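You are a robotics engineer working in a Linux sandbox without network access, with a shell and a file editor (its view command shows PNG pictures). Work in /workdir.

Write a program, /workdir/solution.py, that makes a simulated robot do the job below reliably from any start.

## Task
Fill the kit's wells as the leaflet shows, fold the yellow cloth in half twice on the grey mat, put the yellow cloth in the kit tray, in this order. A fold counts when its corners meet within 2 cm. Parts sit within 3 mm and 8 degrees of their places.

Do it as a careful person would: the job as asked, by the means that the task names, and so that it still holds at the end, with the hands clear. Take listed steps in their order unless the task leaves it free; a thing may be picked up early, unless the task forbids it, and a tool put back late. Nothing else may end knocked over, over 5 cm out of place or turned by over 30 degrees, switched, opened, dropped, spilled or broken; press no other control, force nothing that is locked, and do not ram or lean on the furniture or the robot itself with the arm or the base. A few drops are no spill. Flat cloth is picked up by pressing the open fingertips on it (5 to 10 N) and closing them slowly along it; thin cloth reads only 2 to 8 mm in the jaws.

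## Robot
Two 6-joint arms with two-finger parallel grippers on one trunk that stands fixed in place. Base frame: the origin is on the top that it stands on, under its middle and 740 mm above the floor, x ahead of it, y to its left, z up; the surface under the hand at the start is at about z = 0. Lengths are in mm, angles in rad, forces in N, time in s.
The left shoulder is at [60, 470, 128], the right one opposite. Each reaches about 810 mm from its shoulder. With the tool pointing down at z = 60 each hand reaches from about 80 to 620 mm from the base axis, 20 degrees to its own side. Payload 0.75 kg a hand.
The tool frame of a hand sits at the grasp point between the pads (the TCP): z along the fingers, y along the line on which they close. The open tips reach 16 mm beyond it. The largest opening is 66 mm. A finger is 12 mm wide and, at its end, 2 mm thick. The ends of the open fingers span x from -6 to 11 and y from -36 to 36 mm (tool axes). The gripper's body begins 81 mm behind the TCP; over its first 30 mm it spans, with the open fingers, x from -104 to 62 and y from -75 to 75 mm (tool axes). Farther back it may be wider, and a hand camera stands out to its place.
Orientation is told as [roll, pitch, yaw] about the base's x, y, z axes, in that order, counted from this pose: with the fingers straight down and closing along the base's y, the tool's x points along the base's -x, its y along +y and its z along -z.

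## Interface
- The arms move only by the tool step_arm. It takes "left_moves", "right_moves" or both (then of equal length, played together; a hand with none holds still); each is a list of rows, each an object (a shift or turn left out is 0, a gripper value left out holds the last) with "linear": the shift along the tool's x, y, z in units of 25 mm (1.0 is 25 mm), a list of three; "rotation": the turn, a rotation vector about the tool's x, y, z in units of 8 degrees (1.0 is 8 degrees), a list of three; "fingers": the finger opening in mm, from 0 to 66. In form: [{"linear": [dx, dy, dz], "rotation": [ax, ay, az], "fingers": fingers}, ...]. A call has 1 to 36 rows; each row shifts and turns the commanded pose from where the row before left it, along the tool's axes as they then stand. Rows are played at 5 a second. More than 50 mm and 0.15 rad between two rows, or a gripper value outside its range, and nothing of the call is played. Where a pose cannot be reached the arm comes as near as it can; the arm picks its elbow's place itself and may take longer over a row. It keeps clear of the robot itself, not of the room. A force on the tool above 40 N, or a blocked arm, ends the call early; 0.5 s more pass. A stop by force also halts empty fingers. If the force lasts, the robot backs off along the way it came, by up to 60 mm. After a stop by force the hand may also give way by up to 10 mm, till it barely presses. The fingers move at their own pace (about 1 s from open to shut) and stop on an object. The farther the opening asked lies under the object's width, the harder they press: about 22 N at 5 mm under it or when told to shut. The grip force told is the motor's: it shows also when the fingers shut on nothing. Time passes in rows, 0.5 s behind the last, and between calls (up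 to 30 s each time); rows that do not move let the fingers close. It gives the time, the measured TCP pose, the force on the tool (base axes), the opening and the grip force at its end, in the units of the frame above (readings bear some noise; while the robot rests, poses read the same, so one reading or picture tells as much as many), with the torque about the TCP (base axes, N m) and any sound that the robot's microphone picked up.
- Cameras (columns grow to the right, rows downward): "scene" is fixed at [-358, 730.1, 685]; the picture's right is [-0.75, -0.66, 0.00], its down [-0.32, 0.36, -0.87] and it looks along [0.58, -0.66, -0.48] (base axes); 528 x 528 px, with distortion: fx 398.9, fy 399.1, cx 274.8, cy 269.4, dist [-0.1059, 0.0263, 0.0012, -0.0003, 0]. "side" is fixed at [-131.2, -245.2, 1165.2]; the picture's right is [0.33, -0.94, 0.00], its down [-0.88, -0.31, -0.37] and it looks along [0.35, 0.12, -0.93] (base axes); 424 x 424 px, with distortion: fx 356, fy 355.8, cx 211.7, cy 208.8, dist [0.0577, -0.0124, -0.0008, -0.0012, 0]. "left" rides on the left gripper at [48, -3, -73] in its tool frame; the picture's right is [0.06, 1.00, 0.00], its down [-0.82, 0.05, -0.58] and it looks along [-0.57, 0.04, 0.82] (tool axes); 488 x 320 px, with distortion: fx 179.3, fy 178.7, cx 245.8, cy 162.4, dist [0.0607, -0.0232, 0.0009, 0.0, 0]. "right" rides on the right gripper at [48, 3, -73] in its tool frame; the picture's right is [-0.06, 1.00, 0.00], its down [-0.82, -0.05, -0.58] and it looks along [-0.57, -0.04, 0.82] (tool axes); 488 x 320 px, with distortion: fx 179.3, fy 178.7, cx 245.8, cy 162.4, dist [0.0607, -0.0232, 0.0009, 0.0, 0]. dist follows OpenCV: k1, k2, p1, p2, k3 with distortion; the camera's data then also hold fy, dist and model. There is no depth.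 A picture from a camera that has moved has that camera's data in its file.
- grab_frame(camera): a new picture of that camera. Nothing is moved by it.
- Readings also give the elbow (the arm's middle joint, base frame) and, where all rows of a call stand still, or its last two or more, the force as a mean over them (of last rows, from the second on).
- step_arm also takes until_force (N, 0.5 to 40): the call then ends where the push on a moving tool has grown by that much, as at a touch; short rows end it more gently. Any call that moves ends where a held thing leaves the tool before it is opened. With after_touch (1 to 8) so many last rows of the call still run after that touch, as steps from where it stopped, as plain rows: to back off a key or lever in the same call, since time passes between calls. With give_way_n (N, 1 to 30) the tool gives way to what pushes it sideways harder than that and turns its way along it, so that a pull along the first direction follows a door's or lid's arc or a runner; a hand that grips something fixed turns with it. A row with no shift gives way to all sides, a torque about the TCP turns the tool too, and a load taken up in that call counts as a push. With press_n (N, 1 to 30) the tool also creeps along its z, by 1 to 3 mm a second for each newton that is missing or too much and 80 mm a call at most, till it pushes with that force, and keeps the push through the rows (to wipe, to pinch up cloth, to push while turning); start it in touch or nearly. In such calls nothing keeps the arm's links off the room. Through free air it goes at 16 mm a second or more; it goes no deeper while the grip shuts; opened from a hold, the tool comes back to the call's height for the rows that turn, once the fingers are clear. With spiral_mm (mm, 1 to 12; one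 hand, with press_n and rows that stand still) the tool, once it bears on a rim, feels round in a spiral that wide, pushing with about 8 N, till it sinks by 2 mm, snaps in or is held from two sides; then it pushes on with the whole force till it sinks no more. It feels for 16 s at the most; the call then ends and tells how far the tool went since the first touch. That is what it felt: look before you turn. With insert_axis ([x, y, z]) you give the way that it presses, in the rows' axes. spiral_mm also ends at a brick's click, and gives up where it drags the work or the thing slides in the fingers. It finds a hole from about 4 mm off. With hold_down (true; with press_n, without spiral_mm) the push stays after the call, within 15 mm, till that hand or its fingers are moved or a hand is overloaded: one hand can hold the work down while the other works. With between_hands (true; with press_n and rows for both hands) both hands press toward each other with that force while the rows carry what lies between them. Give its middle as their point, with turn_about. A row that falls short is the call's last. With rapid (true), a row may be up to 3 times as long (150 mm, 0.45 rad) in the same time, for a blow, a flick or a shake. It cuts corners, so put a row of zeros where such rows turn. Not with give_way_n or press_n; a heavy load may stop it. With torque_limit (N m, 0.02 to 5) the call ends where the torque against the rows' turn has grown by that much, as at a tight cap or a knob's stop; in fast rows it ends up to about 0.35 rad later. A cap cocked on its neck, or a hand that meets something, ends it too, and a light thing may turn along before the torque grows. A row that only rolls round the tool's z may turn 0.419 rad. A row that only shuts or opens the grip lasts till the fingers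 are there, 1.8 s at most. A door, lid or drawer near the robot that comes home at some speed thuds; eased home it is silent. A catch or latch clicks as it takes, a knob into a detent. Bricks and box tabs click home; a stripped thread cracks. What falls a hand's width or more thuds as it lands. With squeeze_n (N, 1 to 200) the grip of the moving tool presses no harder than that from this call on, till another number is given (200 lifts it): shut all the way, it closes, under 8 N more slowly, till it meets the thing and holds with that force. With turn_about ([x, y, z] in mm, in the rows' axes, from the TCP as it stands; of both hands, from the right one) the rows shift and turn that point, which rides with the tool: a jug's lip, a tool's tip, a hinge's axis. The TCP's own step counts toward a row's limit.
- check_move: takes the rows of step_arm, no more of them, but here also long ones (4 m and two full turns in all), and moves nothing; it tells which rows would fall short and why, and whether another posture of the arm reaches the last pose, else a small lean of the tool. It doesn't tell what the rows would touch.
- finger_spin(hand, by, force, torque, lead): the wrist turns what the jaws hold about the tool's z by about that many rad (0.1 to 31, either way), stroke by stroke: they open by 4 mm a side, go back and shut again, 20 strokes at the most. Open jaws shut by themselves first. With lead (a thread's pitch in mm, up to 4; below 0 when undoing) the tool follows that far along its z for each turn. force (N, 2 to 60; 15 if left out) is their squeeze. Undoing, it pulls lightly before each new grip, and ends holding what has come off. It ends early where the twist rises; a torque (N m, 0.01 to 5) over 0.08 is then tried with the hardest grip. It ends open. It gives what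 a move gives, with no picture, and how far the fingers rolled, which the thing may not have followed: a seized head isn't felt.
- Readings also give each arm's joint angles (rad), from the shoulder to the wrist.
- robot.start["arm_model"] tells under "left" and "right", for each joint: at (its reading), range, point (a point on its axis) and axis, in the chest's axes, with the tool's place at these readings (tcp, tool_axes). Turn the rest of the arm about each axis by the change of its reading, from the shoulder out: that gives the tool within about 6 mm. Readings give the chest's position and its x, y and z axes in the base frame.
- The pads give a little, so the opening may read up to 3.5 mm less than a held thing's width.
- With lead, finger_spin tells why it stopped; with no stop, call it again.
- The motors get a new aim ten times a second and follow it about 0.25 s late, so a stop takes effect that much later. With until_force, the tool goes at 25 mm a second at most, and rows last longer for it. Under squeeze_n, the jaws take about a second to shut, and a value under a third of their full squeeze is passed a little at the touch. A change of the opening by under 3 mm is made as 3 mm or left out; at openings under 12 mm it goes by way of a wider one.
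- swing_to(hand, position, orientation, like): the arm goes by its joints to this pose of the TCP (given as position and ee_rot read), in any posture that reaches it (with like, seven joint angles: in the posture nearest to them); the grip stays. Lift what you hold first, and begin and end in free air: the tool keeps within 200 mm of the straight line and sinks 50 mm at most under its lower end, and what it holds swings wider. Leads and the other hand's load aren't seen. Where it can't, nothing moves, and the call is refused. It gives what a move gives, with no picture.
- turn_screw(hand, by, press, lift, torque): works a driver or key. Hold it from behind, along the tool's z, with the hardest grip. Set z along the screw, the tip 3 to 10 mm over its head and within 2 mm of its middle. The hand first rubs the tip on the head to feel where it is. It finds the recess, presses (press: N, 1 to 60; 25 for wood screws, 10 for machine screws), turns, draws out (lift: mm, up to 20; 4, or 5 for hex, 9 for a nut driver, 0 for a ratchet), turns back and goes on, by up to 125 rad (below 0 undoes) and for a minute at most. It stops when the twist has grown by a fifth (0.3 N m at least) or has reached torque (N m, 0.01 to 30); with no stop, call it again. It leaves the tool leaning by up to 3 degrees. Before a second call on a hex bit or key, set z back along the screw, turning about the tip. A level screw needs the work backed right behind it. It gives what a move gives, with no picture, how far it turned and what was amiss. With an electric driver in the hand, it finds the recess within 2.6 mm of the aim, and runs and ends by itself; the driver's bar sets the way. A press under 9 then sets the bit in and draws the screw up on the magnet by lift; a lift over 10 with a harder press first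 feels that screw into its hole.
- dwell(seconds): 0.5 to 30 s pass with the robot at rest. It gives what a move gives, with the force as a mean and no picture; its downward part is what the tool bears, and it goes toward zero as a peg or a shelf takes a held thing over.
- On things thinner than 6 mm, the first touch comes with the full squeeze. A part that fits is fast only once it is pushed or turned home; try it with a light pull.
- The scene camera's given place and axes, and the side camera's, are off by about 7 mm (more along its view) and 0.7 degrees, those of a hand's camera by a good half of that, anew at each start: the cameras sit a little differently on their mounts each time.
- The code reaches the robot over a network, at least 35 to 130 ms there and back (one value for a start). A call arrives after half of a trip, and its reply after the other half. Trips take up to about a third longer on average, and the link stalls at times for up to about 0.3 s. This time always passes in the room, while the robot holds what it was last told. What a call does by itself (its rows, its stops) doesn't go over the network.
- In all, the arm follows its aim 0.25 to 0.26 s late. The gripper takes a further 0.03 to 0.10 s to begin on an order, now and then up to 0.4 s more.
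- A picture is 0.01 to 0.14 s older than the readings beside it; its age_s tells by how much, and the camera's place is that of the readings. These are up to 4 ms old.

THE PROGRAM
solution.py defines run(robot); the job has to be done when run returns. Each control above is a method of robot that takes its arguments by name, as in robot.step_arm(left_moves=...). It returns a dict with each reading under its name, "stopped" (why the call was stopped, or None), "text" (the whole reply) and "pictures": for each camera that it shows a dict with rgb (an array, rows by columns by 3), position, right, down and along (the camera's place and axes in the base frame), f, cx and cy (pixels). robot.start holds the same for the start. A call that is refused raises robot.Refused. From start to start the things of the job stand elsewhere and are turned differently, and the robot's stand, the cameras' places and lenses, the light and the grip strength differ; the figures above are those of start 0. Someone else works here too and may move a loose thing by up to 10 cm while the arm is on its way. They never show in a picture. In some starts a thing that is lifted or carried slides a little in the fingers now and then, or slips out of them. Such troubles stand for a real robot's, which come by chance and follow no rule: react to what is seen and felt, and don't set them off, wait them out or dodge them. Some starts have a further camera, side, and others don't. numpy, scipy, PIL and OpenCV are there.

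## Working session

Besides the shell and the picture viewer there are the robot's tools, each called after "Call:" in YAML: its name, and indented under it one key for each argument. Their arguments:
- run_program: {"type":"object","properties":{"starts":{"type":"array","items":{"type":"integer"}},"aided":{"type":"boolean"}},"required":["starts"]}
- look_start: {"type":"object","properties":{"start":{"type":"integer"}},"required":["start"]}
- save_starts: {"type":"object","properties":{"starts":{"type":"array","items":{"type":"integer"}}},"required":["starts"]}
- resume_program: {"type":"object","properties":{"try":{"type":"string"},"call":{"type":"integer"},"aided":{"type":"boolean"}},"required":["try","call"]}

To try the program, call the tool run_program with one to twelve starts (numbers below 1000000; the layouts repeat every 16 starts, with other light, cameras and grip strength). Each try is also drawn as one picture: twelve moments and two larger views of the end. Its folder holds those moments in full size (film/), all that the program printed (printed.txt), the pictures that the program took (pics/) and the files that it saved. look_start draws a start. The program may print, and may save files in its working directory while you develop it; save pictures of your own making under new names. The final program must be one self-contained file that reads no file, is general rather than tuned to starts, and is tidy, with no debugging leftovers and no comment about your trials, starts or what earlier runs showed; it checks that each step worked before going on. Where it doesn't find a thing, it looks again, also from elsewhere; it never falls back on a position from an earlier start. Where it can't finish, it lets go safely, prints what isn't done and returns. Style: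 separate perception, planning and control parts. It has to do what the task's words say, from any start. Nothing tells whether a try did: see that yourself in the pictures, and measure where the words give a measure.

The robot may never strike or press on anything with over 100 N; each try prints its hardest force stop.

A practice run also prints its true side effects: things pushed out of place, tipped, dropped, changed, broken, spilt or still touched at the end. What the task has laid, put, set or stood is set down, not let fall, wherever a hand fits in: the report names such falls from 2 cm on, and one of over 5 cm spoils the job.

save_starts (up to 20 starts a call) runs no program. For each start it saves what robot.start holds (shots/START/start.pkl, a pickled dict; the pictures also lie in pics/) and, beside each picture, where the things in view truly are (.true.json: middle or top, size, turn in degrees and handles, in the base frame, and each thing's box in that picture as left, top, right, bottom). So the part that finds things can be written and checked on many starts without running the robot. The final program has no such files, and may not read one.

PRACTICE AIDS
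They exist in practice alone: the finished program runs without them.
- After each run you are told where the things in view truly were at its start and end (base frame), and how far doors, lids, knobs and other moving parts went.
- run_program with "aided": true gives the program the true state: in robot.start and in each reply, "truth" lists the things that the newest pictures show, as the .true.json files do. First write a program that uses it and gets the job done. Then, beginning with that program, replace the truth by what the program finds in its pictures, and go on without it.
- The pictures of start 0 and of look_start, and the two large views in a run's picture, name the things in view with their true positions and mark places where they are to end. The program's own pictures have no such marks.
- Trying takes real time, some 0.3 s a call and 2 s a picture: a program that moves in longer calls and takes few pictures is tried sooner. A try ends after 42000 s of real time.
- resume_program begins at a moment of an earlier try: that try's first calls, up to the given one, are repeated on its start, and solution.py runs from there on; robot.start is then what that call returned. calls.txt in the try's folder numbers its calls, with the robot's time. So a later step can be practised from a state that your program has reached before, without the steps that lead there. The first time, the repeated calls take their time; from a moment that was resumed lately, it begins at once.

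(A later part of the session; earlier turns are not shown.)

```bash
cd /workdir && cat exps/040.py && cat dev/job.py && cat dev/harness.py && cat dev/build.py
```

```text
import sys; sys.path.insert(0,'/workdir/dev')
from job import *
state=dict(forced=0,cycle=START%2)
def choose(r):
    state['cycle']+=1
    P.ARCH_HEIGHTS,P.ARCH_SINK=(({"right":22,"left":13},0),({"right":22,"left":14.5},5))[state['cycle']%2]; r.say('ARCH',P.ARCH_HEIGHTS,P.ARCH_SINK)
def after(r,c,kind):
    if kind=='first fold': choose(r)
    if kind=='peel': state['forced']=max(state['forced'],1)
    wanted='stow' if START%3==0 or state['forced'] else 'smooth'
    if kind==wanted and r.time<(640 if state['forced'] else 1e9) and state['forced']<2 and c.outline.has_folds(2):
        state['forced']+=1; c.spoilt=True; r.say('FORCED')
run=job(820,after)
"""the whole job under the harness: logs the truth beside what the program sees"""
import os,re
from harness import *
from prog import *
START=int(re.search(r'start(\d+)',os.getcwd()).group(1)) if 'start' in os.getcwd() else 0
def ints(a): return np.round(a).astype(int).tolist()
class TimeUp(BaseException): pass
def apart(r):
    C=r.corners(); return np.sort(norm(C[:,None]-C)[np.triu_indices(4,1)])
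def hooks(r,cap=1e9,after=None):
    """after(r,cloth) runs after each look"""
    r.keep.update(looks=[],snaps=[]); survey0=P.survey; make0=P.Cloth.make; r.move=r.made=None
    def survey(d):
        scene,o=survey0(d); tc=r.truth['kit tray']['centre']; r.off=scene.tray*placed(tc[0],tc[1],0).inverse(); r.d=d
        r.keep.update(arms=d.arms,scene=scene,off=r.off); return scene,o
    def make(c,move): r.move=move; make0(c,move); r.made=move
    def which(c):
        dist=norm((r.off(r.corners())-c.tip)[:,:2]); return f'c{dist.argmin()}@{dist.min():.0f} m{c.merit:.2f}'
    def looked(c,n):
        idx=[i for i,x in enumerate(r.calls) if x['name']=='grab_frame'][-n]; C=r.off(r.corners()); t=r.truth['yellow cloth']; s,sk,st=c.outline.shape()
        m=r.made; r.made=None; kind=m.kind if m else 'none'; r.keep['looks'].append((kind,idx,len(r.calls)))
        seen=('| seen',round(c.outline.area/900),ints(s),round(sk/DEG,1),round(st,1),'ok' if c.outline.has_form(c.form) else 'not')
        if kind in ('first fold','second fold','smooth','stow'):
            end,way=(np.mean([s.poses[i](TIP) for s in m.sweeps.values()],0) for i in (-1,-2)); laid=placed(*end[:2],bearing(end-way))
            r.say('RESULT',kind,'pairs',ints(apart(r)),'C',ints(laid.inverse()(C)),t['top_z'],*seen)
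        else: r.say('LOOK',kind,n,ints(C),ints(apart(r)),t['lies_open'],t['top_z'],*seen)
        if after: after(r,c,kind)
        if r.time>cap and (c.form==0 or c.spoilt): raise TimeUp
    def snap(tag):
        m=r.move; sw=m.sweeps
        if not (tag in ('second fold pinch','clasp down','smooth pinch','stow pinch','smooth land') or (tag.endswith('pinch') and not m.force)): return
        n0=len(r.calls); [r.d.look(n) for n in (min(sw),'scene')]; r.keep['snaps'].append((tag,n0,len(r.calls))); C=r.off(r.corners())
        if m.kind=='second fold':
            a,b=(sw[n].poses[1 if tag.endswith(('tent','down','sunk','pinch')) else -1](TIP) for n in ('left','right')); f=line_across(a,b)[0]
        elif m.kind in ('smooth','stow'):
            p=r.d.hands['right'].pose; f=placed(*p(TIP)[:2],bearing(-sw['right'].side*p.R[:,1]))
        else: f=Pose()
        r.say(tag,ints(f.inverse()(C)),[ints(f.inverse()(r.d.hands[n].pose(TIP))) for n in sorted(sw)],[r.d.hands[n].gap for n in sorted(sw)],r.truth['yellow cloth']['top_z'])
    P.survey,P.Cloth.make,P.WHICH,P.LOOKED,P.SNAP=survey,make,which,looked,snap
def job(cap=1e9,after=None,before=None):
    def body(r):
        hooks(r,cap,after)
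        if before: before(r)
        P.print=lambda *a: (r.say('PRINT',*a),print(*a))
        try: P.run(r)
        except TimeUp: r.say('time up')
    return harnessed(body)
import sys,pickle,time,traceback,shutil
sys.path.insert(0,'/workdir/dev')
import numpy as np
import prog as P
np.set_printoptions(precision=1,suppress=True,linewidth=200)
class Proxy:
    """records every call; keeps the truth; say() writes to log.txt"""
    def __init__(s,robot):
        s._r=robot; s.start=robot.start; s.Refused=robot.Refused; s.calls=[]; s.truth={}; s.t0=time.time(); s.time=0; s.f=open('log.txt','w'); s.keep={}; s.n=0; s.dump=open('log.pkl','wb')
        s._note('start',{},robot.start); shutil.copy('/workdir/dev/prog.py','prog_used.py')
    def _note(s,name,kw,r):
        for t in r.get('truth',[]) or []:
            if 'centre' in t and not(t['name']=='leaflet' and t['centre'][1]>500): s.truth[t['name']]=t
        s.time=r.get('time',s.time); s.last=r
        pickle.dump(dict(name=name,kw=kw,reply=dict(r),truth=dict(s.truth),time=s.time),s.dump); s.calls.append(dict(name=name))
    def __getattr__(s,name):
        if name.startswith('_'): raise AttributeError(name)
        def call(**kw):
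            r=getattr(s._r,name)(**kw); s.n+=1; s._note(name,kw,r)
            if r.get('stopped') and 'until_force' not in kw: s.say('STOP',r['stopped'][:150])
            return r
        return call
    def say(s,*a): print(f'[{s.n} {s.time:.0f}s]',*a,file=s.f,flush=True)
    def corners(s): return np.array(s.truth['yellow cloth']['own_corners'])
    def save(s): pickle.dump(dict(keep=s.keep),s.dump); s.dump.flush(); s.say('real',round(time.time()-s.t0))
def harnessed(body):
    def run(robot):
        r=Proxy(robot); P.LOG=r.say; P.ROBOT=r
        try: body(r)
        except BaseException: r.say(traceback.format_exc()); print(traceback.format_exc().splitlines()[-1][:80])
        finally: r.save()
    return run
import glob
open('/workdir/dev/prog.py','w').write(''.join(open(f).read() for f in sorted(glob.glob('/workdir/src/*.py')))+'\n\ndef LOG(*a): pass\nSNAP=LOOKED=WHICH=LOG\n')
```

```bash
cd /workdir && cat src/55_cloth_plans.py
```

```text
# ======================================================================================
# Planning: sweeps with the cloth
# ======================================================================================

# How a hand may lean: about the line on which its fingers close, and toward the inner finger.
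LEVEL_LEANS = grid([0, -7, 7, -14, 14, -21, 21, -28, 28], [0]) * DEG
FREE_LEANS = np.r_[grid([0, -7, 7, -14, 14, -21, 21, -28, 28, -38, 38, -50, 50], [0]), grid([0, -14, 14, -28, 28, -42, 42], [-18, 18]),
                   grid([0, -20, 20, -38, 38], [-38, 38])] * DEG
HOVER = 90.0
RELEASE_GAP, DRAW_OFF, PACKET_DRAW = 13.0, 24.0, 14.0
IMPOSSIBLE = -500


@dataclass
class Stop:
    """A place that the fingertips pass and the way from them in which the inner finger lies.

    The hand may turn from that way by play.  If it is to be level, both fingertips are equally high.
    """
    point: np.ndarray
    inner: np.ndarray
    play: float = 0.0
    level: bool = False


@dataclass
class Sweep:
    """The tool poses of one hand from its pinch to its release; side is that of the inner finger along the tool's y."""
    poses: list
    surfaces: list
    side: int
    gap: float
    merit: float


def rate(room, ease=1.0):
    """What it costs to have this little room round an arm, and this little ease in its joints."""
    return room - 16 + 30 * np.minimum(ease - 0.3, 0) - 1e3 * ((room < 2) | (ease < 0.04))


class Choices:
    """All ways in which a hand can stand at each of its stops, and how good they are by room and reach."""

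    def __init__(self, arm, scene, stops, gap, side):
        self.side, self.gap, self.stages = side, gap, []
        for stop in stops:
            body = tips = hand_points(gap if stop is stops[0] else 8)
            if stop is stops[-1] and self.stages:
                body = np.r_[body, hand_points(RELEASE_GAP + 5)[::2] - side * DRAW_OFF * Y]
            leans = FREE_LEANS if self.stages and not stop.level else LEVEL_LEANS
            stances = np.array([(*lean, turn) for lean in leans for turn in {0, -stop.play, stop.play}])
            yaw = bearing(side * stop.inner) - np.pi / 2
            poses = [tool_pose(stop.point, yaw + turn, pitch, -side * toward) * Pose(-TIP) for pitch, toward, turn in stances]
            lowest = 0.1 if self.stages else stop.point[2] + 0.1
            poses = [pose.shifted(max(lowest - pose(tips)[:, 2].min(), 0) * Z) for pose in poses]
            joints = np.array([arm.joints(pose) for pose in poses])
            ease = np.array([arm.margin(q) for q in joints])
            kept = np.flatnonzero(ease >= min(0.04, ease.max()))
            poses, surfaces = [poses[index] for index in kept], np.float32([arm.surfaces(q, body) for q in joints[kept]])
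            merit = rate(self.room(scene, surfaces), ease[kept]) - 5 * norm(stances[kept] * [1, 1.5, 3])
            if not self.stages:
                above = [arm.joints(pose.shifted(HOVER * Z)) for pose in poses]
                merit += rate(self.room(scene, np.array([arm.surfaces(q, body) for q in above])), np.array([arm.margin(q) for q in above])) / 2
                merit -= 20 * stances[kept, 0] ** 2
            good = np.argsort(-merit)[:40]
            self.stages.append(([poses[index] for index in good], joints[kept][good], surfaces[good], merit[good], stances[kept, 0][good]))

    @staticmethod
    def room(scene, surfaces):
        return room_for(scene, np.maximum(surfaces[:, 0], [-np.inf, -np.inf, 0]))

    def best(self, stiffness, others=None):
        """The best sweep, if twisting the cloth costs stiffness and the other arm has these surfaces at the stops."""
        totals, trails, last = np.zeros(1), [[]], None
        for index, (_, joints, surfaces, merit, pitches) in enumerate(self.stages):
            if others is not None:
                merit = merit + rate(room_beside(others[index], surfaces))
            table = totals[:, None] + merit
            if last is not None:
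                steps = abs(last[0][:, None] - joints)[..., 3:].max(-1)
                table = table - 6 * steps - 1e3 * (steps > 2.6) - stiffness * abs(last[1][:, None] - pitches)
            totals, trails, last = table.max(0), [trails[before] + [choice] for choice, before in enumerate(table.argmax(0))], (joints, pitches)
        chosen = list(zip(self.stages, trails[totals.argmax()]))
        return Sweep([stage[0][choice] for stage, choice in chosen], [stage[2][choice] for stage, choice in chosen],
                     self.side, self.gap, totals.max())


def merit_of(sweeps):
    return sum(sweep.merit for sweep in sweeps.values())


def best_sweeps(arms, scene, stops, gap, stiffness):
    """The best way to take one hand, or both together, through their stops, leaning as room and reach need."""
    choices = {name: [Choices(arms[name], scene, own, gap, side) for side in (1, -1)] for name, own in stops.items()}

    def best(name, others=None):
        return max((choice.best(stiffness, others) for choice in choices[name]), key=lambda sweep: sweep.merit)

    alone = {name: best(name) for name in stops}
    if len(stops) == 1 or merit_of(alone) < IMPOSSIBLE:
        return alone
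    plans = []
    for first, second in itertools.permutations(stops):
        plan = {first: best(first, [[stop.point + np.outer(np.arange(0, 240, 20), Z)] * 2 for stop in stops[second]])}
        for name, other in ((second, first), (first, second), (second, first)):
            plan[name] = best(name, plan[other].surfaces)
        plans.append(plan)
    return max(plans, key=merit_of)


def is_clear_between(arms, scene, sweeps):
    """Whether there is room and reach on the legs from stop to stop too."""
    paths = joint_paths(arms, {name: sweep.poses for name, sweep in sweeps.items()}, 200)
    surfaces = {name: np.array([arms[name].surfaces(q, hand_points(8)) for q in path]) for name, path in paths.items()}
    if len(sweeps) == 2 and min(room_beside(*pair) for pair in zip(*surfaces.values())) <= 0:
        return False
    return all(Choices.room(scene, surfaces[name]).min() > 0 and min(map(arms[name].margin, path)) > -0.1 for name, path in paths.items())


def plan_sweeps(arms, scene, stops, gap, stiffness=0.0):
    """The sweeps through the stops; None if there is no room or reach for them."""
    for part in ({name: own[:1] for name, own in stops.items()}, stops):
        sweeps = best_sweeps(arms, scene, part, gap, stiffness)
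        if merit_of(sweeps) < IMPOSSIBLE:
            return None
    if not is_clear_between(arms, scene, sweeps):
        LOG("not clear between")
        return None
    return sweeps


# ======================================================================================
# Planning: what to do with the cloth
# ======================================================================================

SPREAD_GAP, FOLD_GAP, ARCH_GAP, STOW_GAP = 42, 44, 62, 38
ARCH_DRAW, ARCH_HEIGHTS = 45, {"right": 22, "left": 13}
# How far from the packet's free end the inner finger stands to clasp its fold, and how high that is lifted to smooth it.
CLASP_REACH, SMOOTHING_HEIGHT = 131, 55
# Where the folded edge is laid, the best place first, and the way there: x in that place's frame, z, and a swerve in degrees.
STRIP_PLACES = [placed(x, y, -37 * DEG) * Pose(50 * X) for x, y in ((210, 112), (212, 124), (198, 112), (200, 126), (225, 124))]
STRIP_WAY = [(-178, 155, 0), (-158, 129, 0), (-113, 117, 0), (-22, 26, 0), (0, 7, 0)]
PACKET_PLACES = [placed(x, y, yaw * DEG) for x, y, yaw in ((182, 58, -128), (190, 55, -135), (172, 72, -135), (195, 70, -128), (172, 58, -150))]
PACKET_WAY = [(-190, 155, -20), (-170, 129, -20), (-133, 116, 0), (-48, 25, 0), (-30, 11, 0), (0, 9, 0)]
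BEHIND_FOLD = -57 * X
OPENING_PLACE = np.array([230.0, 140.0, 0.0])


@dataclass
class Move:
    """Something to do with the cloth: the hands' sweeps, where its middle will lie then, and how hard the fingertips press at first."""
    kind: str
    sweeps: dict
    middle: np.ndarray
    force: float

    @property
    def is_drag(self):
        """Whether the cloth is only drawn over the table, from one stop to another."""
        return all(len(sweep.poses) == 2 for sweep in self.sweeps.values())

    @property
    def summit(self):
        """The number of the highest stop, at which the cloth is left a moment to come to rest."""
        return int(np.argmax([pose(TIP)[2] for pose in next(iter(self.sweeps.values())).poses]))


def turning(start, end, share):
    return heading(bearing(start) + share * wrap(bearing(end) - bearing(start)))


def line_across(start, end):
    """A frame midway between two points with its y toward the second, and half their distance."""
    return placed(*(start + end)[:2] / 2, bearing(np.cross(end - start, Z))), norm(end - start) / 2


def middle_line(outline, way):
    """The same for the line that halves the cloth across this way."""
    tips = outline.quad(way)
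    return line_across(*(tips[[0, 3]] + tips[[1, 2]]) / 2)


def gate_of(scene):
    """A frame in the gap between the mast and the nearest part in its well, with its x on the way into the tray's bay."""
    part = min(PARTS, key=lambda part: norm(scene.tray(part.well.p)))
    well = at_height(scene.tray(part.well.p), 0)
    return line_across(ROBOT_FOOTPRINTS[0][2] * unit(well), well - part.radius * unit(well))[0]


def edge_options(outline, creased):
    """Pairs of corners to lift the cloth by, anticlockwise, those first that are likeliest to be the ends of one of its edges.

    Each comes with whether that is sure, which it isn't near the creased places.
    """
    corners, options = outline.corners(), []
    merits = {corner: corner.merit * all(norm((corner.tip - place)[:2]) > 70 for place in creased) for corner in corners}
    for first, second in itertools.permutations(corners, 2):
        edge, way = outline.edge(first, second), unit(second.tip - first.tip)
        if len(edge) <= len(outline.points) / 2 and 225 < norm(second.tip - first.tip) < 345:
            passed = max([c.merit for c in corners if 0 < (c.place - first.place) % len(outline.points) < len(edge) + 30], default=0)
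            bow = abs(np.cross(edge - first.tip, way)[:, 2]).max()
            straight, whole = np.exp(-(bow / 30) ** 2), np.exp(-((norm(np.diff(edge, axis=0)).sum() - CLOTH_SIDE) / 30) ** 2)
            sure = min(merits[first], merits[second]) > 0.45 + 0.2 * way[1] and bow < 24 and whole > 0.5
            options.append((merits[first] + merits[second] + straight + whole - 0.5 * passed + sure * (3 - way[1] / 2), first, second, sure))
    return [option[1:] for option in sorted(options, key=lambda option: -option[0])]


def spread_stops(pinches, place):
    """Stops that lift the cloth till it hangs from both hands, and lay it out along a frame's x, with the held edge tucked in at its origin."""
    way = np.sign(place.R[0, 0])
    ends = np.array([pinches[name].point for name in ("right", "left")])
    across, half, stops = unit(ends[1] - ends[0]), norm(ends[1] - ends[0]) / 2, {}
    inner = np.sign(pinches["left"].inner @ np.cross(across, Z)) * way * place.R[:, 0]
    path = [(-268, 300), (-258, 240), (-215, 218), (-113, 105), (-40, 25), (0, 6)]
    for name, side in (("right", -1), ("left", 1)):
        pinch = pinches[name]
        halfway = (ends.mean(0) + place(path[0][0] * X)) / 2 + side * (half - 3) * turning(across, way * place.R[:, 1], 0.5)
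        stops[name] = [pinch, Stop(pinch.point - side * 3 * across + 70 * Z, pinch.inner, 20 * DEG),
                       Stop(halfway + 220 * Z, turning(pinch.inner, inner, 0.5), 20 * DEG)]
        stops[name] += [Stop(place([x, way * side * half, z]), inner) for x, z in path]
    return stops


def folding_stops(line, spots, place, way):
    """Stops that pinch the cloth at spots along a frame's y, lift it till its halves hang together, and lay it down by a way to a place.

    Its free end brushes the table in passing and so trails flat, and the rest comes down drawn tight.
    With a swerve the left hand starts farther back, turned by that angle about the right one, and so brushes longer.
    """
    stops = {}
    for name, y in spots.items():
        slack = y - np.sign(y)
        stops[name] = [Stop(line(y * Y), -line.R[:, 0]), Stop(line([0, slack, 153]), -line.R[:, 0])]
        for x, z, swerve in way:
            frame = place * placed(x, spots["right"], swerve * DEG)
            stops[name].append(Stop(frame([0, slack - spots["right"], z]), -frame.R[:, 0], level=z < 30))
    return stops


def skimming(layers):
    """How far above the table the fingertips begin to feel for the top one of so many layers."""
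    return (3.5 + layers) * Z if layers else 0 * Z


def in_a_row(made, kind):
    return len(list(itertools.takewhile(lambda move: move.startswith(kind), made[::-1])))


class ClothPlanner:
    """Gives the moves for which there is room and reach, the best first."""

    def __init__(self, arms, scene):
        self.arms, self.scene = arms, scene
        far_edge = grid([132], np.linspace(-170, 170, 12), [5])
        squares = [placed(x, 165, 0) for x in range(255, 210, -5)]
        self.square = next((square for square in squares if room_for(scene, square(far_edge)) > 10), squares[-1])

    def next_moves(self, outline, form, spoilt, made, left_at):
        """Moves that bring the job on from a form of the cloth, or undo it if it is spoilt.

        made lists the kinds of move so far, and left_at is where the fingers last let go.
        """
        if spoilt:
            is_strip = outline.shape()[0][-1] > 0.75 * CLOTH_SIDE
            yield from self.openings(outline) if is_strip else self.peels(outline)
            yield from self.shifts(outline, OPENING_PLACE)
        elif form != SHEET:
            yield from {STRIP: self.second_folds, PACKET: self.smoothings, NEAT_PACKET: self.stows}[form](outline)
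            yield from self.shifts(outline, (STRIP_PLACES if form == STRIP else PACKET_PLACES)[0](BEHIND_FOLD))
        elif outline.has_form(SHEET, np.clip(1.5 * (len(made) - 7), 0, 12)):
            yield from self.first_folds(outline)
        if spoilt or form == SHEET:
            yield from self.opening_moves(outline, made, left_at)

    def opening_moves(self, outline, made, left_at):
        pulled, slid, share = in_a_row(made, "pull"), in_a_row(made, "slide"), outline.area / CLOTH_SIDE ** 2
        if (in_a_row(made, "spread") and share > 0.75) or (0 < slid < 3 and share < 0.95):
            way = 1 if made[-1].endswith("near") else -1
            for sign in (1, -1):
                yield from itertools.islice(self.unrollings(outline, sign * way), 1)
        pulls = self.pulls(outline, left_at[-1] if pulled else np.inf)
        if len(made) < 2 or (share > 0.9 and pulled < 4):
            yield from itertools.islice(pulls, 1)
        doubled = share < 0.7 and any(kind.startswith("spread") for kind in made)
        for first, second, sure in edge_options(outline, [] if pulled or slid else left_at)[:5]:
            if (sure and share > 0.4) or pulled >= (3 if doubled else 5):
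                LOG("EDGE", sure, [(c.tip[:2], WHICH(c)) for c in (first, second)])
                yield from itertools.islice(self.spreads(outline, [first.tip, second.tip], 2 * doubled if sure else 3), 1)
        yield from pulls

    def moves(self, kind, stops, middle, gap, force, stiffness=20):
        """The move through these stops, or none if it can't be made."""
        sweeps = plan_sweeps(self.arms, self.scene, stops, gap, stiffness)
        return [Move(kind, sweeps, middle, force)] if sweeps else []

    def drags(self, kind, point, shift, middle):
        """Moves that draw a point of the cloth along under the shut fingertips of either hand."""
        for name, yaw in itertools.product(self.arms, np.array([0, 90, 45, -45]) * DEG):
            yield from self.moves(kind, {name: [Stop(place, heading(yaw), level=True) for place in (point, point + shift)]}, middle, 0, 6)

    def lies_free(self, points, margin):
        """Whether these points are on the mat and clear of all things."""
        return room_for(self.scene, points + margin * Z) > margin and (abs(self.scene.mat.inverse()(points)[:, :2]) <= MAT_HALF[:2] + 1).all()

    def pull_options(self, outline, last):
        """Corners and shifts to draw them outward by, those first that take up most slack and leave the cloth nearest to its place."""
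        corners, options = outline.outer_corners(), []
        for index, corner in enumerate(corners):
            others = np.roll([other.tip for other in corners], -index, 0)[1:]
            spans, full = norm(corner.tip - others), (CLOTH_SIDE - 4) * np.sqrt([1, 2, 1])
            ways = unit(np.linspace(unit(corner.tip - others[0]), unit(corner.tip - others[2]), 9))
            for shift in (ways[:, None] * np.arange(30, 340, 15)[:, None]).reshape(-1, 3):
                goal = corner.tip + shift
                drawn = norm(goal - others)
                tips = np.r_[[goal], goal + np.minimum(drawn, full)[:, None] * unit(others - goal)]
                taken_up = np.minimum(drawn - spans, np.maximum(np.minimum(4 * (full - spans - 6), 1.2 * (full - spans) + 30), 0))
                merit = taken_up @ [1, 0.5, 1] * (0.6 + 0.4 * corner.merit) * (0.4 if norm(corner.tip - last) < 60 else 1)
                (x, y, _), middle = self.square.inverse()([goal, tips.mean(0)])
                merit -= norm(middle * [1, 0.6, 0]) ** 2 / 60 + (abs(x) - 0.75 * abs(y)) ** 2 / 80 + 0.05 * norm(shift)
                if x < 146 and y < 222:
                    options.append((merit, corner, shift, tips))
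        for _, corner, shift, tips in sorted(options, key=lambda option: -option[0]):
            trail = np.r_[np.linspace(tips, np.roll(tips, 1, 0), 12).reshape(-1, 3), np.linspace(corner.tip, tips[0], 12)]
            if room_for(self.scene, trail + 6 * Z) > 6 and self.lies_free(tips[:1], 6):
                yield corner, shift

    def pulls(self, outline, last):
        """Moves that draw a corner outward over the table."""
        for corner, shift in itertools.islice(self.pull_options(outline, last), 0, 90, 3):
            point = outline.foothold(corner.tip, corner.inward, 12)
            if point is not None:
                LOG("PULL", corner.tip, shift, WHICH(corner), round(norm(point - corner.tip)))
                yield from itertools.islice(self.drags("pull", point, shift, self.square(-20 * X)), 1)

    def shifts(self, outline, goal):
        """Moves that draw the folded cloth to a goal by its leading edge."""
        shift = goal - outline.centre
        lead = outline.points[(unit(outline.points - outline.centre) @ shift).argmax()]
        return self.drags("shift", lead - 25 * unit(shift), shift, goal) if norm(shift) > 25 else []

    def spreads(self, outline, tips, layers):
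        """Moves that lift the cloth by a pair of corners and lay it out, away from the robot or toward it.

        Where there may be several layers, they skim the top one, a little farther in.
        """
        inner = np.cross(Z, unit(tips[1] - tips[0]))
        points = [outline.foothold(tip, inner, SPREAD_GAP + 14 * bool(layers)) for tip in tips]
        if any(point is None for point in points) or norm(points[0] - points[1]) < 190:
            return
        options = [("spread away", ("right", "left"), placed(103, 0, 0))]
        options += [("spread near", ("left", "right"), placed(x, y, np.pi)) for x, y in ((-155, 40), (-145, 30), (-130, 30), (-120, 10))]
        for kind, names, place in options:
            pinches = {name: Stop(point + skimming(layers), inner, 15 * DEG * bool(layers)) for name, point in zip(names, points)}
            place = self.square * place
            if unit(pinches["left"].point - pinches["right"].point)[1] > -0.2:
                yield from self.moves(kind, spread_stops(pinches, place), place(-130 * X), SPREAD_GAP, 0 if layers else 5, stiffness=0)

    def unrollings(self, outline, way):
        """Moves that draw the spread cloth away (way 1) or near (-1), so that a tuck in the trailing edge rolls out."""
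        edge, _ = line_across(*outline.quad(way * X)[1:3])
        for shift in grid([65, 50], [0, 20, -20, 40, -40, 60, -60], [0]) @ edge.R.T:
            if self.lies_free(outline.points[::10] + shift, 4):
                stops = [Stop(edge(-25 * X) + step, edge.R[:, 1]) for step in (0, shift)]
                yield from self.moves("slide away" if way > 0 else "slide near", {"left": stops}, outline.centre + shift, 60, 6)

    def openings(self, outline):
        """Moves that spread a strip out again by the corners of its top layer."""
        along = outline.long_way(Y)
        left, right = outline.quad(np.cross(Z, along))[1:3]
        for inset in (26, 40, 12):
            yield from itertools.islice(self.spreads(outline, [left - inset * along, right + inset * along], 2), 1)

    def peels(self, outline):
        """Moves that skim the packet's top layer at its free end and draw it away from the fold, which so rolls open."""
        gate, tray = gate_of(self.scene), self.scene.tray
        end = line_across(*outline.quad(gate.R[:, 0])[[0, 3]])[0]
        in_tray = (abs(tray.inverse()(end(42 * X))) < TRAY_RIM).all()
        start = end([42, 0, TRAY_FLOOR * in_tray]) + skimming(4)
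        if in_tray:
            via = [Stop(gate([x, 0, 62]), gate.R[:, 0], 15 * DEG) for x in (40, -25)]
            options = [(via, gate * Pose(x * X)) for x in (-240, -210, -180)]
        else:
            ways = heading(np.array([80, 72, 88, 64, 96, 110]) * DEG)
            options = [([], placed(*(start + 310 * way)[:2], bearing(-way))) for way in ways]
            options = [option for option in options if room_for(self.scene, option[1](grid(np.arange(-50, 300, 10), [-80, 80], [8]))) > 8]
        for via, place in options:
            stops = [Stop(start, end.R[:, 0], 15 * DEG), Stop(start + end.R @ [-15, 0, 38], end.R[:, 0], 15 * DEG)] + via
            stops += [Stop(place([x, 0, z]), place.R[:, 0], 15 * DEG) for x, z in ((-25, 45), (0, 10))]
            yield from self.moves("peel", {"right" if in_tray else "left": stops}, place(110 * X), SPREAD_GAP, 0)

    def first_folds(self, outline):
        """Moves that pinch the flat cloth at both ends of its middle line, and lay it down as a strip."""
        line, half = middle_line(outline, X)
        for place in STRIP_PLACES:
            stops = folding_stops(line, {"right": 20 - half, "left": half - 20}, place, STRIP_WAY)
            yield from self.moves("first fold", stops, place(BEHIND_FOLD), FOLD_GAP, 8)

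    def second_folds(self, outline):
        """Moves that pinch both layers of the strip at the ends of its middle line, and lay it down as a packet that faces the gate."""
        line, half = middle_line(outline, outline.long_way(gate_of(self.scene).R[:, 0]))
        for place in PACKET_PLACES:
            stops = folding_stops(line * Pose(ARCH_DRAW * Y), {"right": half - 14, "left": 18 - half}, place, PACKET_WAY)
            for name, (first, *_) in stops.items():
                stops[name][:1] = [Stop(first.point + shift, first.inner, level=True) for shift in (-ARCH_DRAW * line.R[:, 1], ARCH_HEIGHTS[name] * Z)]
            yield from self.moves("second fold", stops, place(BEHIND_FOLD), FOLD_GAP, 8)

    def clasps(self, kind, outline, way, middle):
        """Moves that take the packet by its fold and draw it along what lies ahead of a way, so low that it never hangs."""
        gate = gate_of(self.scene)
        tips = outline.quad(gate.R[:, 0])
        back, edge = (tips[0] + tips[3]) / 2, line_across(*tips[1:3])[0]
        for deeper, height, force in ((0, 5, 0), (4, 4, 0), (12, 0, 7)):
            point = edge([edge.inverse()(back)[0] + CLASP_REACH + STOW_GAP / 2 - deeper, 0, height])
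            point += self.scene.floor_at(point) * Z
            ahead = [stop for stop in way[:-3] if (stop.point - point) @ gate.R[:, 0] > 10] + way[-3:]
            stops = [Stop(point, -edge.R[:, 0]), Stop(point + edge.R @ [5, 0, 25], -edge.R[:, 0])] + ahead
            yield from self.moves(kind, {"right": stops}, middle, STOW_GAP, force)

    def smoothings(self, outline):
        """Moves that lift the packet's fold and lay it down a little farther on, so that its layers even out and tucked corners open."""
        place = gate_of(self.scene) * Pose([-55, -10, 0])
        way = [Stop(place([x, 0, z]), -place.R[:, 0], 12 * DEG, level=z < 20) for x, z in ((-48, SMOOTHING_HEIGHT), (-14, 26), (0, 10))]
        return self.clasps("smooth", outline, way, place(BEHIND_FOLD))

    def stows(self, outline):
        """Moves that draw the packet over the rim into the tray's bay."""
        gate, tray = gate_of(self.scene), self.scene.tray
        way = [Stop(gate([x, 0, z]), -gate.R[:, 0]) for x, z in ((-25, 53), (40, 58))]
        way += [Stop(tray(point), tray.R @ heading(turn * DEG), level=point[2] < 40) for point, turn in
                (((-42, 55, 58), 75), ((-38, -10, 48), 90), ((-34, -42, 30), 90), ((-32, -62, TRAY_FLOOR + 10), 90))]
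        return self.clasps("stow", outline, way, at_height(tray(-32 * X), 0))


def cloth_lookouts(arm, spot, spread):
    """Tool poses from which a hand's camera sees the table round a spot, strip by strip, from as nearly above as it can."""
    toward = np.sign(arm.shoulder[1])
    poses = []
    for x, y in np.array([(-0.45, 0.95), (0.45, 0.3), (-0.45, -0.3), (0.45, -0.95)]) * [spread, toward * spread]:
        target = at_height(spot, 0) + [x, y, 0]
        options = (gaze(arm, target + [0, toward * 70, height] + back * unit((arm.shoulder - target) * [1, 1, 0]), target, -toward * 90 * DEG)
                   for back in (0, 40, -40, 80, -80, 120, 170, 230, 300) for height in (330, 290))
        poses += itertools.islice((pose for pose in options if arm.margin(arm.joints(pose)) > 0.06), 1)
    return poses


def gaze(arm, eye, spot, yaw):
    """A tool pose with the camera at eye that has a spot in the part of its picture that the fingers leave free."""
    level = tool_pose([0, 0, 0], yaw).R
    sight, wanted = level @ unit([-0.25, 0, 1]), unit(spot - eye)
    R = rotation(unit(np.cross(sight, wanted)) * np.arccos(sight @ wanted)) @ level
    return Pose(eye - R @ arm.mount.p, R)
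```

```bash
cd /workdir && cat src/60_control.py src/65_grips.py
```

```text
# ======================================================================================
# Control: moving the hands
# ======================================================================================

ROW_SHIFT, ROW_TURN, MOST_ROWS = 25.0, 8 * DEG, 36
OTHER = {"left": "right", "right": "left"}
OUT_OF_REACH = "out of reach"
PARKS = {"left": tool_pose([300, 400, 230], -60 * DEG), "right": tool_pose([260, -330, 230], 45 * DEG)}


class Hand:
    """One arm as it is driven: where it is, and what it has been told.

    The joints stop short of their aim by their friction and hang below it by the arm's weight, so
    the pose that is commanded leads the wanted one by both.
    """

    PLAY = np.array([4.5, 8, 8, 0.5, 1, 5]) * 1e-3
    GIVE = np.array([0, 2.2, 3.2, 13, 13, 0]) * 1e-6

    def __init__(self, name, start):
        self.name = name
        self.arm = Arm(start["arm_model"][name], np.array(start["chest position"]))
        self.take(start)
        self.arm.mount = self.read.inverse() * View(start["pictures"][name]).read_pose
        self.command = self.read
        self.lead, self.bias = np.zeros(6), np.zeros(6)
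        self.aim, self.push = self.joints, 0.0

    def take(self, reply):
        roll, pitch, yaw = reply[self.name + "_ee_rot"]
        self.read = tool_pose(reply[self.name + "_position"], yaw, pitch, roll)
        self.joints = self.arm.read_joints(self.read)
        self.gap = reply[self.name + "_finger_gap"]
        self.holds = reply[self.name + "_gripper_force"] > 4 and self.gap > 0.7
        self.force = np.array(reply[self.name + "_wrist_force"])

    @property
    def pose(self):
        """Where the tool truly is."""
        return self.arm.true_pose(self.joints)

    @property
    def goal(self):
        """Where the tool was last meant to be."""
        return self.arm.true_pose(self.aim)

    @property
    def surfaces(self):
        return self.arm.surfaces(self.joints, hand_points(self.gap))

    def sag(self, q):
        return np.array([0, 0.002 + 0.018 * self.arm.levers(q)[0], 0.010, 0, 0, 0])

    def give(self, q):
        """How far the joints give way to the force with which the fingertips are to push on the table."""
        if not self.push:
            return 0
        heights = np.array([self.arm.read_pose(q + step)(TIP)[2] for step in 1e-3 * np.eye(6)]) - self.arm.read_pose(q)(TIP)[2]
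        return self.GIVE * self.push * heights * 1e3

    def row_to(self, q):
        """The row that brings the joints from their last aim to q, or as far toward it as a row can."""
        self.lead = np.clip(self.lead + 5 * (q - self.aim), -self.PLAY, self.PLAY)
        self.aim = q
        step = self.command.inverse() * self.arm.read_pose(self.arm.within_reach(q + self.lead + self.bias - self.sag(q) - self.give(q)))
        shift, turn = step.p, rotation_vector(step.R)
        share = 1 / max(norm(shift) / 49.5, norm(turn) / 0.148, 1)
        self.command = self.command * Pose(share * shift, rotation(share * turn))
        return {"linear": (share * shift / ROW_SHIFT).tolist(), "rotation": (share * turn / ROW_TURN).tolist()}

    def restart(self, command):
        """Goes on from where the joints are, the robot's commanded pose being this one."""
        self.command, self.aim = command, self.joints
        self.lead, self.bias = np.zeros(6), np.zeros(6)

    def go_on(self):
        """Goes on after the robot has made the pose in which it rests its commanded one."""
        self.command, self.aim, self.bias = self.read, self.joints, self.sag(self.joints)

    def accept(self):
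        """Takes the place where the joints have come to rest as their aim, without moving them."""
        self.bias = self.arm.read_joints(self.command) - self.joints - self.lead + self.sag(self.joints)
        self.aim = self.joints


class Driver:
    """Plays paths of true tool poses on the robot and takes pictures."""

    def __init__(self, robot):
        self.robot = robot
        self.hands = {name: Hand(name, robot.start) for name in ("left", "right")}
        self.arms = {name: hand.arm for name, hand in self.hands.items()}

    def take(self, reply):
        for hand in self.hands.values():
            hand.take(reply)
        return reply

    def look(self, camera):
        view = View(self.robot.grab_frame(camera=camera)["pictures"][camera])
        if camera in self.hands:
            hand = self.hands[camera]
            view.hand, view.gap = camera, hand.gap
            view.joints = hand.arm.read_joints(view.read_pose * hand.arm.mount.inverse())
            view.pose = hand.arm.true_pose(view.joints) * hand.arm.true_mount()
            view.hide_fingers(hand.arm.true_mount())
            view.hide_small(self.hands[OTHER[camera]].surfaces[0], 16)
        return view

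    def synchronise(self, name):
        """Makes the commanded pose known again, by a swing to where the hand is."""
        hand = self.hands[name]
        hand.restart(hand.arm.read_pose(hand.arm.within_reach(hand.joints - hand.sag(hand.joints))))
        angles = Rotation.from_matrix(hand.command.R @ POINTING_DOWN).as_euler("xyz")
        try:
            self.take(self.robot.swing_to(hand=name, position=hand.command.p.tolist(), orientation=angles.tolist()))
        except self.robot.Refused:
            LOG("refused sync")

    def play(self, paths, gaps=None, **options):
        """Plays lists of joint angles, one for each row, and gives why that was stopped, if it was.

        gaps gives a hand's opening, or a list of openings for the rows.
        """
        count = max(len(path) for path in paths.values())
        for first in range(0, count, MOST_ROWS):
            moves, commanded = {}, {}
            for name, path in paths.items():
                hand, rows = self.hands[name], []
                commanded[name] = [hand.command]
                for index in range(first, min(first + MOST_ROWS, count)):
                    rows.append(hand.row_to(path[min(index, len(path) - 1)]))
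                    commanded[name].append(hand.command)
                    if gaps and name in gaps:
                        openings = np.atleast_1d(gaps[name])
                        rows[-1]["fingers"] = float(np.clip(openings[min(index, len(openings) - 1)], 0, FULL_GAP))
                moves[name + "_moves"] = rows
            reply = self.take(self.robot.step_arm(**moves, **options))
            stopped = reply["stopped"]
            if stopped:
                for name in paths:
                    hand = self.hands[name]
                    if "on the row's line" in stopped:
                        hand.restart(nearest_on_path(commanded[name], hand.read.p))
                    else:
                        hand.go_on()
                return stopped
            short = [name for name in paths if any(key.startswith(name + " hand out of reach") for key in reply)]
            for name in short:
                LOG("SHORT", [v for k, v in reply.items() if "out of reach" in k])
                self.synchronise(name)
            if short:
                return OUT_OF_REACH
        return None

    def move(self, routes, speed=200.0, gaps=None, rest=0, **options):
        """Moves hands together along straight lines through poses, and waits rest rows."""
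        routes = {name: [self.hands[name].goal] + (route if isinstance(route, list) else [route]) for name, route in routes.items()}
        paths = joint_paths(self.arms, routes, speed)
        return self.play({name: path + path[-1:] * rest for name, path in paths.items()}, gaps, **options)

    def swing(self, scene, name, pose, gap):
        """Takes a hand that stands free to a pose, keeping clear of all things and of the other arm."""
        hand = self.hands[name]
        for _ in range(3):
            rows = free_swing(hand.arm, scene, hand.aim, hand.arm.joints(pose), hand_points(max(gap, hand.gap)), self.hands[OTHER[name]].surfaces)
            if self.play({name: rows}, {name: gap}) in (None, OUT_OF_REACH):
                return
            self.move({name: hand.goal.shifted(25 * Z)}, speed=60)
        raise Hindered("a hand met something")

    def settle(self, goals, point=TIP, tolerance=0.6, tries=3, upright=0.3):
        """Corrects hands that stand free near their goals till a point of the tool is within tolerance; its height counts by upright."""
        for _ in range(tries):
            off = {}
            for name, goal in goals.items():
                self.hands[name].accept()
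                miss = self.hands[name].pose(point) - goal(point)
                if norm(miss * [1, 1, upright]) > tolerance:
                    off[name] = goal if upright else goal.shifted(np.clip(miss[2], -3, 3) * Z)
            if not off:
                return
            self.move(off, speed=20)

    def grip(self, gaps, **options):
        """Opens or shuts fingers where the hands stand."""
        self.take(self.robot.step_arm(**{name + "_moves": [{"fingers": float(gap)}] for name, gap in gaps.items()}, **options))

    def shut_slowly(self, names, last=0):
        """Shuts hands in small steps where they stand, to a last opening."""
        first = max(self.hands[name].gap for name in names)
        rows = [{"fingers": float(gap)} for gap in np.r_[np.linspace(first, max(last, 13), 2 + int((first - last) / 7))[1:], last, last]]
        if self.take(self.robot.step_arm(**{name + "_moves": rows for name in names}))["stopped"]:
            for name in names:
                self.hands[name].go_on()
            self.slide_fingers(dict.fromkeys(names, 0), last)

    def slide_fingers(self, sides, gap, **options):
        """Opens or shuts hands slowly, moving each so that its finger on one side (1 or -1, along y) stays put, or rises to keep the other up."""
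        hands = {name: self.hands[name] for name in sides}
        starts = {name: (hand.goal, hand.gap) for name, hand in hands.items()}

        def pose_at(name, opening):
            start, first = starts[name]
            shift = sides[name] * (first - opening) / 2 * start.R[:, 1]
            return start.shifted(shift + max(-2 * shift[2], 0) * (opening > first) * Z)

        for _ in range(4):
            ends = {name: np.maximum([hand.gap, gap], 13) for name, hand in hands.items()}
            count = 2 + int(max(np.ptp(pair) for pair in ends.values()) / 5.5)
            openings = {name: np.r_[np.linspace(*ends[name], count)[int(hand.gap > 13):], gap, gap] for name, hand in hands.items()}
            paths = {name: [hand.arm.joints(pose_at(name, opening)) for opening in openings[name]] for name, hand in hands.items()}
            if not self.play(paths, openings, **options):
                return

    def press(self, names, force):
        """Pushes fingertips that have just been set on the table down with a force."""
        for name in names:
            hand = self.hands[name]
            hand.aim, hand.push = hand.arm.joints(hand.goal.shifted(np.clip(hand.pose(TIP)[2] - 1, 0, 3) * Z)), force
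        self.play({name: [self.hands[name].aim] * 2 for name in names})

    def relax(self):
        for hand in self.hands.values():
            hand.push = 0.0

    def retire(self):
        """Sets down what the hands hold, opens them and takes them clear of all things."""
        self.relax()
        for name, hand in self.hands.items():
            self.synchronise(name)
            if hand.holds:
                self.move({name: hand.goal.shifted(-hand.goal(TIP)[2] * Z)}, speed=22, until_force=6)
                self.grip({name: min(hand.gap + 15, FULL_GAP)})
            self.move({name: hand.goal.shifted(max(150 - hand.goal.p[2], 0) * Z)}, speed=80)


class Worker:
    """Moves one hand about among the things on the table."""

    def __init__(self, driver, scene, name):
        self.driver, self.scene, self.name = driver, scene, name
        self.hand = driver.hands[name]
        self.load = np.zeros((0, 3))

    def move(self, route, gap=None, **options):
        return self.driver.move({self.name: route}, gaps=None if gap is None else {self.name: gap}, **options)

    def travel(self, goal, gap=None, without=()):
        """Brings the hand over all things to the goal, or as near above it as there is room."""
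        body = np.r_[hand_points(gap or self.hand.gap), hand_points(self.hand.gap), self.load]
        route = route_over(self.hand.arm, self.scene, self.hand.goal, goal, body, 14, without)
        if route[0].p[2] > self.hand.goal.p[2] + 3:
            self.move(route[0], speed=120)
        return self.move(route[1:], gap)

    def look_round(self, spots, gap=None, without=()):
        """Views of these spots of the table, each from two sides and from above all parts."""
        views = []
        for spot in spots:
            for pose in lookouts(self.hand.arm, spot):
                self.travel(pose, gap, without)
                views.append(self.driver.look(self.name))
        return views


class Grips:
    """The hands as they drag, pinch, carry and release the cloth."""

    def __init__(self, driver, scene):
        self.driver, self.scene, self.hands = driver, scene, driver.hands

    def park(self, name):
        """Takes a hand out of the other's way; that one gives way first if it has to."""
        try:
            if norm(self.hands[name].goal.p - PARKS[name].p) > 30:
                self.driver.swing(self.scene, name, PARKS[name], FULL_GAP)
        except Hindered:
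            for each in (OTHER[name], name):
                self.driver.swing(self.scene, each, PARKS[each], FULL_GAP)

    def approach(self, sweeps):
        """Brings the hands above their first stops."""
        if "right" not in sweeps:
            self.park("right")
        elif norm((self.hands["left"].goal.p - sweeps["right"].poses[0].p)[:2]) < 300:
            self.park("left")
        for name in sorted(sweeps, reverse=True):
            self.driver.swing(self.scene, name, sweeps[name].poses[0].shifted(HOVER * Z), sweeps[name].gap)

    def hover(self, sweeps, height):
        goals = {name: sweep.poses[0].shifted(height * Z) for name, sweep in sweeps.items()}
        if any(norm(self.hands[name].goal.p - goal.p) > 1 for name, goal in goals.items()) and self.driver.move(goals, speed=120):
            raise Hindered("a hand met something")

    def set_down(self, sweeps, tolerance, force):
        """Presses the fingertips on the cloth with a force; with none, they just stand at their height."""
        above = {name: sweep.poses[0].shifted(12 * Z) for name, sweep in sweeps.items()}
        self.hover(sweeps, 32)
        for name in sweeps:
            self.hands[name].accept()
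        if self.driver.move(above, speed=50):
            raise Hindered("a hand met something")
        self.driver.settle(above, tolerance=tolerance, tries=4, upright=0 if force else 1)
        self.driver.move({name: sweep.poses[0] for name, sweep in sweeps.items()}, speed=25)
        LOG("touch", *[f"{name[0]} {(sweep.poses[0].inverse()(self.hands[name].pose(TIP)) - TIP) * [1, -sweep.side, -1]}" for name, sweep in sweeps.items()])
        if force:
            self.driver.press(sweeps, force)
        else:
            self.driver.settle({name: sweep.poses[0] for name, sweep in sweeps.items()}, tolerance=1.6, upright=1.6)
            LOG("stands", *[f"{name[0]} {self.hands[name].pose(TIP) - sweep.poses[0](TIP)}" for name, sweep in sweeps.items()])

    def drag(self, move):
        """Draws the cloth along under the fingertips."""
        self.set_down(move.sweeps, 3.0, move.force)
        self.driver.move({name: sweep.poses[1] for name, sweep in move.sweeps.items()}, speed=60)
        self.driver.relax()
        self.lift(move.sweeps)

    def lay(self, move):
        """Grasps the cloth, takes it through the stops and lets go."""
        if move.kind == "second fold":
            self.pinch_in_turn(move.sweeps, move.force)
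        elif move.kind in ("smooth", "stow"):
            self.clasp(move.sweeps, move.force)
        elif move.force:
            self.pinch(move.sweeps, move.force)
        else:
            self.skim(move.sweeps, np.inf if move.kind == "peel" else 3.55)
        SNAP(move.kind + " pinch")
        self.carry(move.sweeps, slice(1, move.summit + 1))
        SNAP(move.kind + " hang")
        self.carry(move.sweeps, slice(move.summit + 1, None))
        self.driver.settle({name: sweep.poses[-1] for name, sweep in move.sweeps.items()}, tolerance=1.5, tries=2, upright=1)
        SNAP(move.kind + " land")
        self.let_go(move.sweeps, PACKET_DRAW if move.kind in ("second fold", "smooth") else DRAW_OFF)
        SNAP(move.kind + " left")

    def pinch(self, sweeps, force):
        """Presses the open fingertips on the cloth and shuts them along it."""
        self.set_down(sweeps, 1.0, force)
        self.driver.shut_slowly(sweeps)
        self.check_hold(sweeps)

    def skim(self, sweeps, thickest):
        """Shuts the fingers a little lower each time till they have a good hold, which so is on the top layer alone."""
        self.set_down(sweeps, 1.0, 0)
        names = list(sweeps)
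        while names:
            self.driver.shut_slowly(names)
            LOG("skim", *[f"{name[0]} z {self.hands[name].pose(hand_points(8))[:, 2].min():.1f} gap {self.hands[name].gap}" for name in names])
            names = [name for name in names if self.hands[name].gap < 1.75 and self.hands[name].goal(TIP)[2] > -2.5]
            if names:
                self.driver.grip({name: sweeps[name].gap for name in names})
                self.driver.move({name: self.hands[name].goal.shifted(-Z) for name in names}, speed=20)
        self.check_hold(sweeps)
        if max(self.hands[name].gap for name in sweeps) > thickest:
            raise Hindered("a hand has caught more than the top layer")

    def pinch_in_turn(self, sweeps, force):
        """Pinches the closed edge and draws it on, so that the table's drag arches both layers up to the open edge, and shuts on them there."""
        right, left = sweeps["right"], sweeps["left"]
        self.hover(sweeps, 45)
        self.pinch({"right": right}, force)
        raised = right.poses[0].shifted(ARCH_HEIGHTS["right"] * Z)
        self.driver.move({"right": [raised, right.poses[1]], "left": [self.hands["left"].goal, left.poses[1].shifted(40 * Z)]}, 40, {"left": ARCH_GAP})
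        SNAP("tent")
        self.driver.move({"left": left.poses[1]}, speed=50)
        self.driver.settle({"left": left.poses[1]}, tolerance=1.5, tries=2, upright=1)
        SNAP("tent down")
        self.driver.shut_slowly(["left"])
        self.check_hold(sweeps)

    def clasp(self, sweeps, force):
        """Shuts the outer finger on a fold that lies before the inner one."""
        self.set_down(sweeps, 1.2, force)
        SNAP("clasp down")
        self.driver.slide_fingers({name: sweep.side for name, sweep in sweeps.items()}, 0)
        self.check_hold(sweeps)

    def check_hold(self, names):
        self.driver.relax()
        LOG("pinched", *[f"{name[0]} {round(self.hands[name].force[2])}N gap {self.hands[name].gap}" for name in names])
        if min(self.hands[name].gap for name in names) < 0.7:
            raise Hindered("a hand has missed the cloth")

    def carry(self, sweeps, stops):
        """Takes the hands through some of their stops together, to the end even if the cloth slips from one."""
        routes = {name: sweep.poses[stops] for name, sweep in sweeps.items()}
        for _ in range(4):
            if not self.driver.move(routes, speed=105):
                return
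            passed = min(np.argmin([norm(pose.p - self.hands[name].pose.p) for pose in route]) for name, route in routes.items())
            routes = {name: route[passed:] for name, route in routes.items()}

    def let_go(self, sweeps, draw):
        """Opens the hands a little and draws them on by some way, so that the pinched ridge leans or falls over as a fold."""
        self.driver.grip({name: self.hands[name].gap + RELEASE_GAP for name in sweeps})
        self.driver.move({name: self.hands[name].goal.shifted(3 * Z - draw * sweep.side * unit(sweep.poses[-1].R[:, 1] * [1, 1, 0]))
                          for name, sweep in sweeps.items()}, speed=60)
        self.lift(sweeps)

    def give_up(self, sweeps):
        """Smooths out what the hands have pinched, and leaves them clear of it."""
        self.driver.relax()
        self.driver.slide_fingers(dict.fromkeys(sweeps, 0), max(sweep.gap for sweep in sweeps.values()) + 4)
        self.lift(sweeps)

    def lift(self, names):
        self.driver.move({name: self.hands[name].goal.shifted(70 * Z) for name in names}, speed=80)
```

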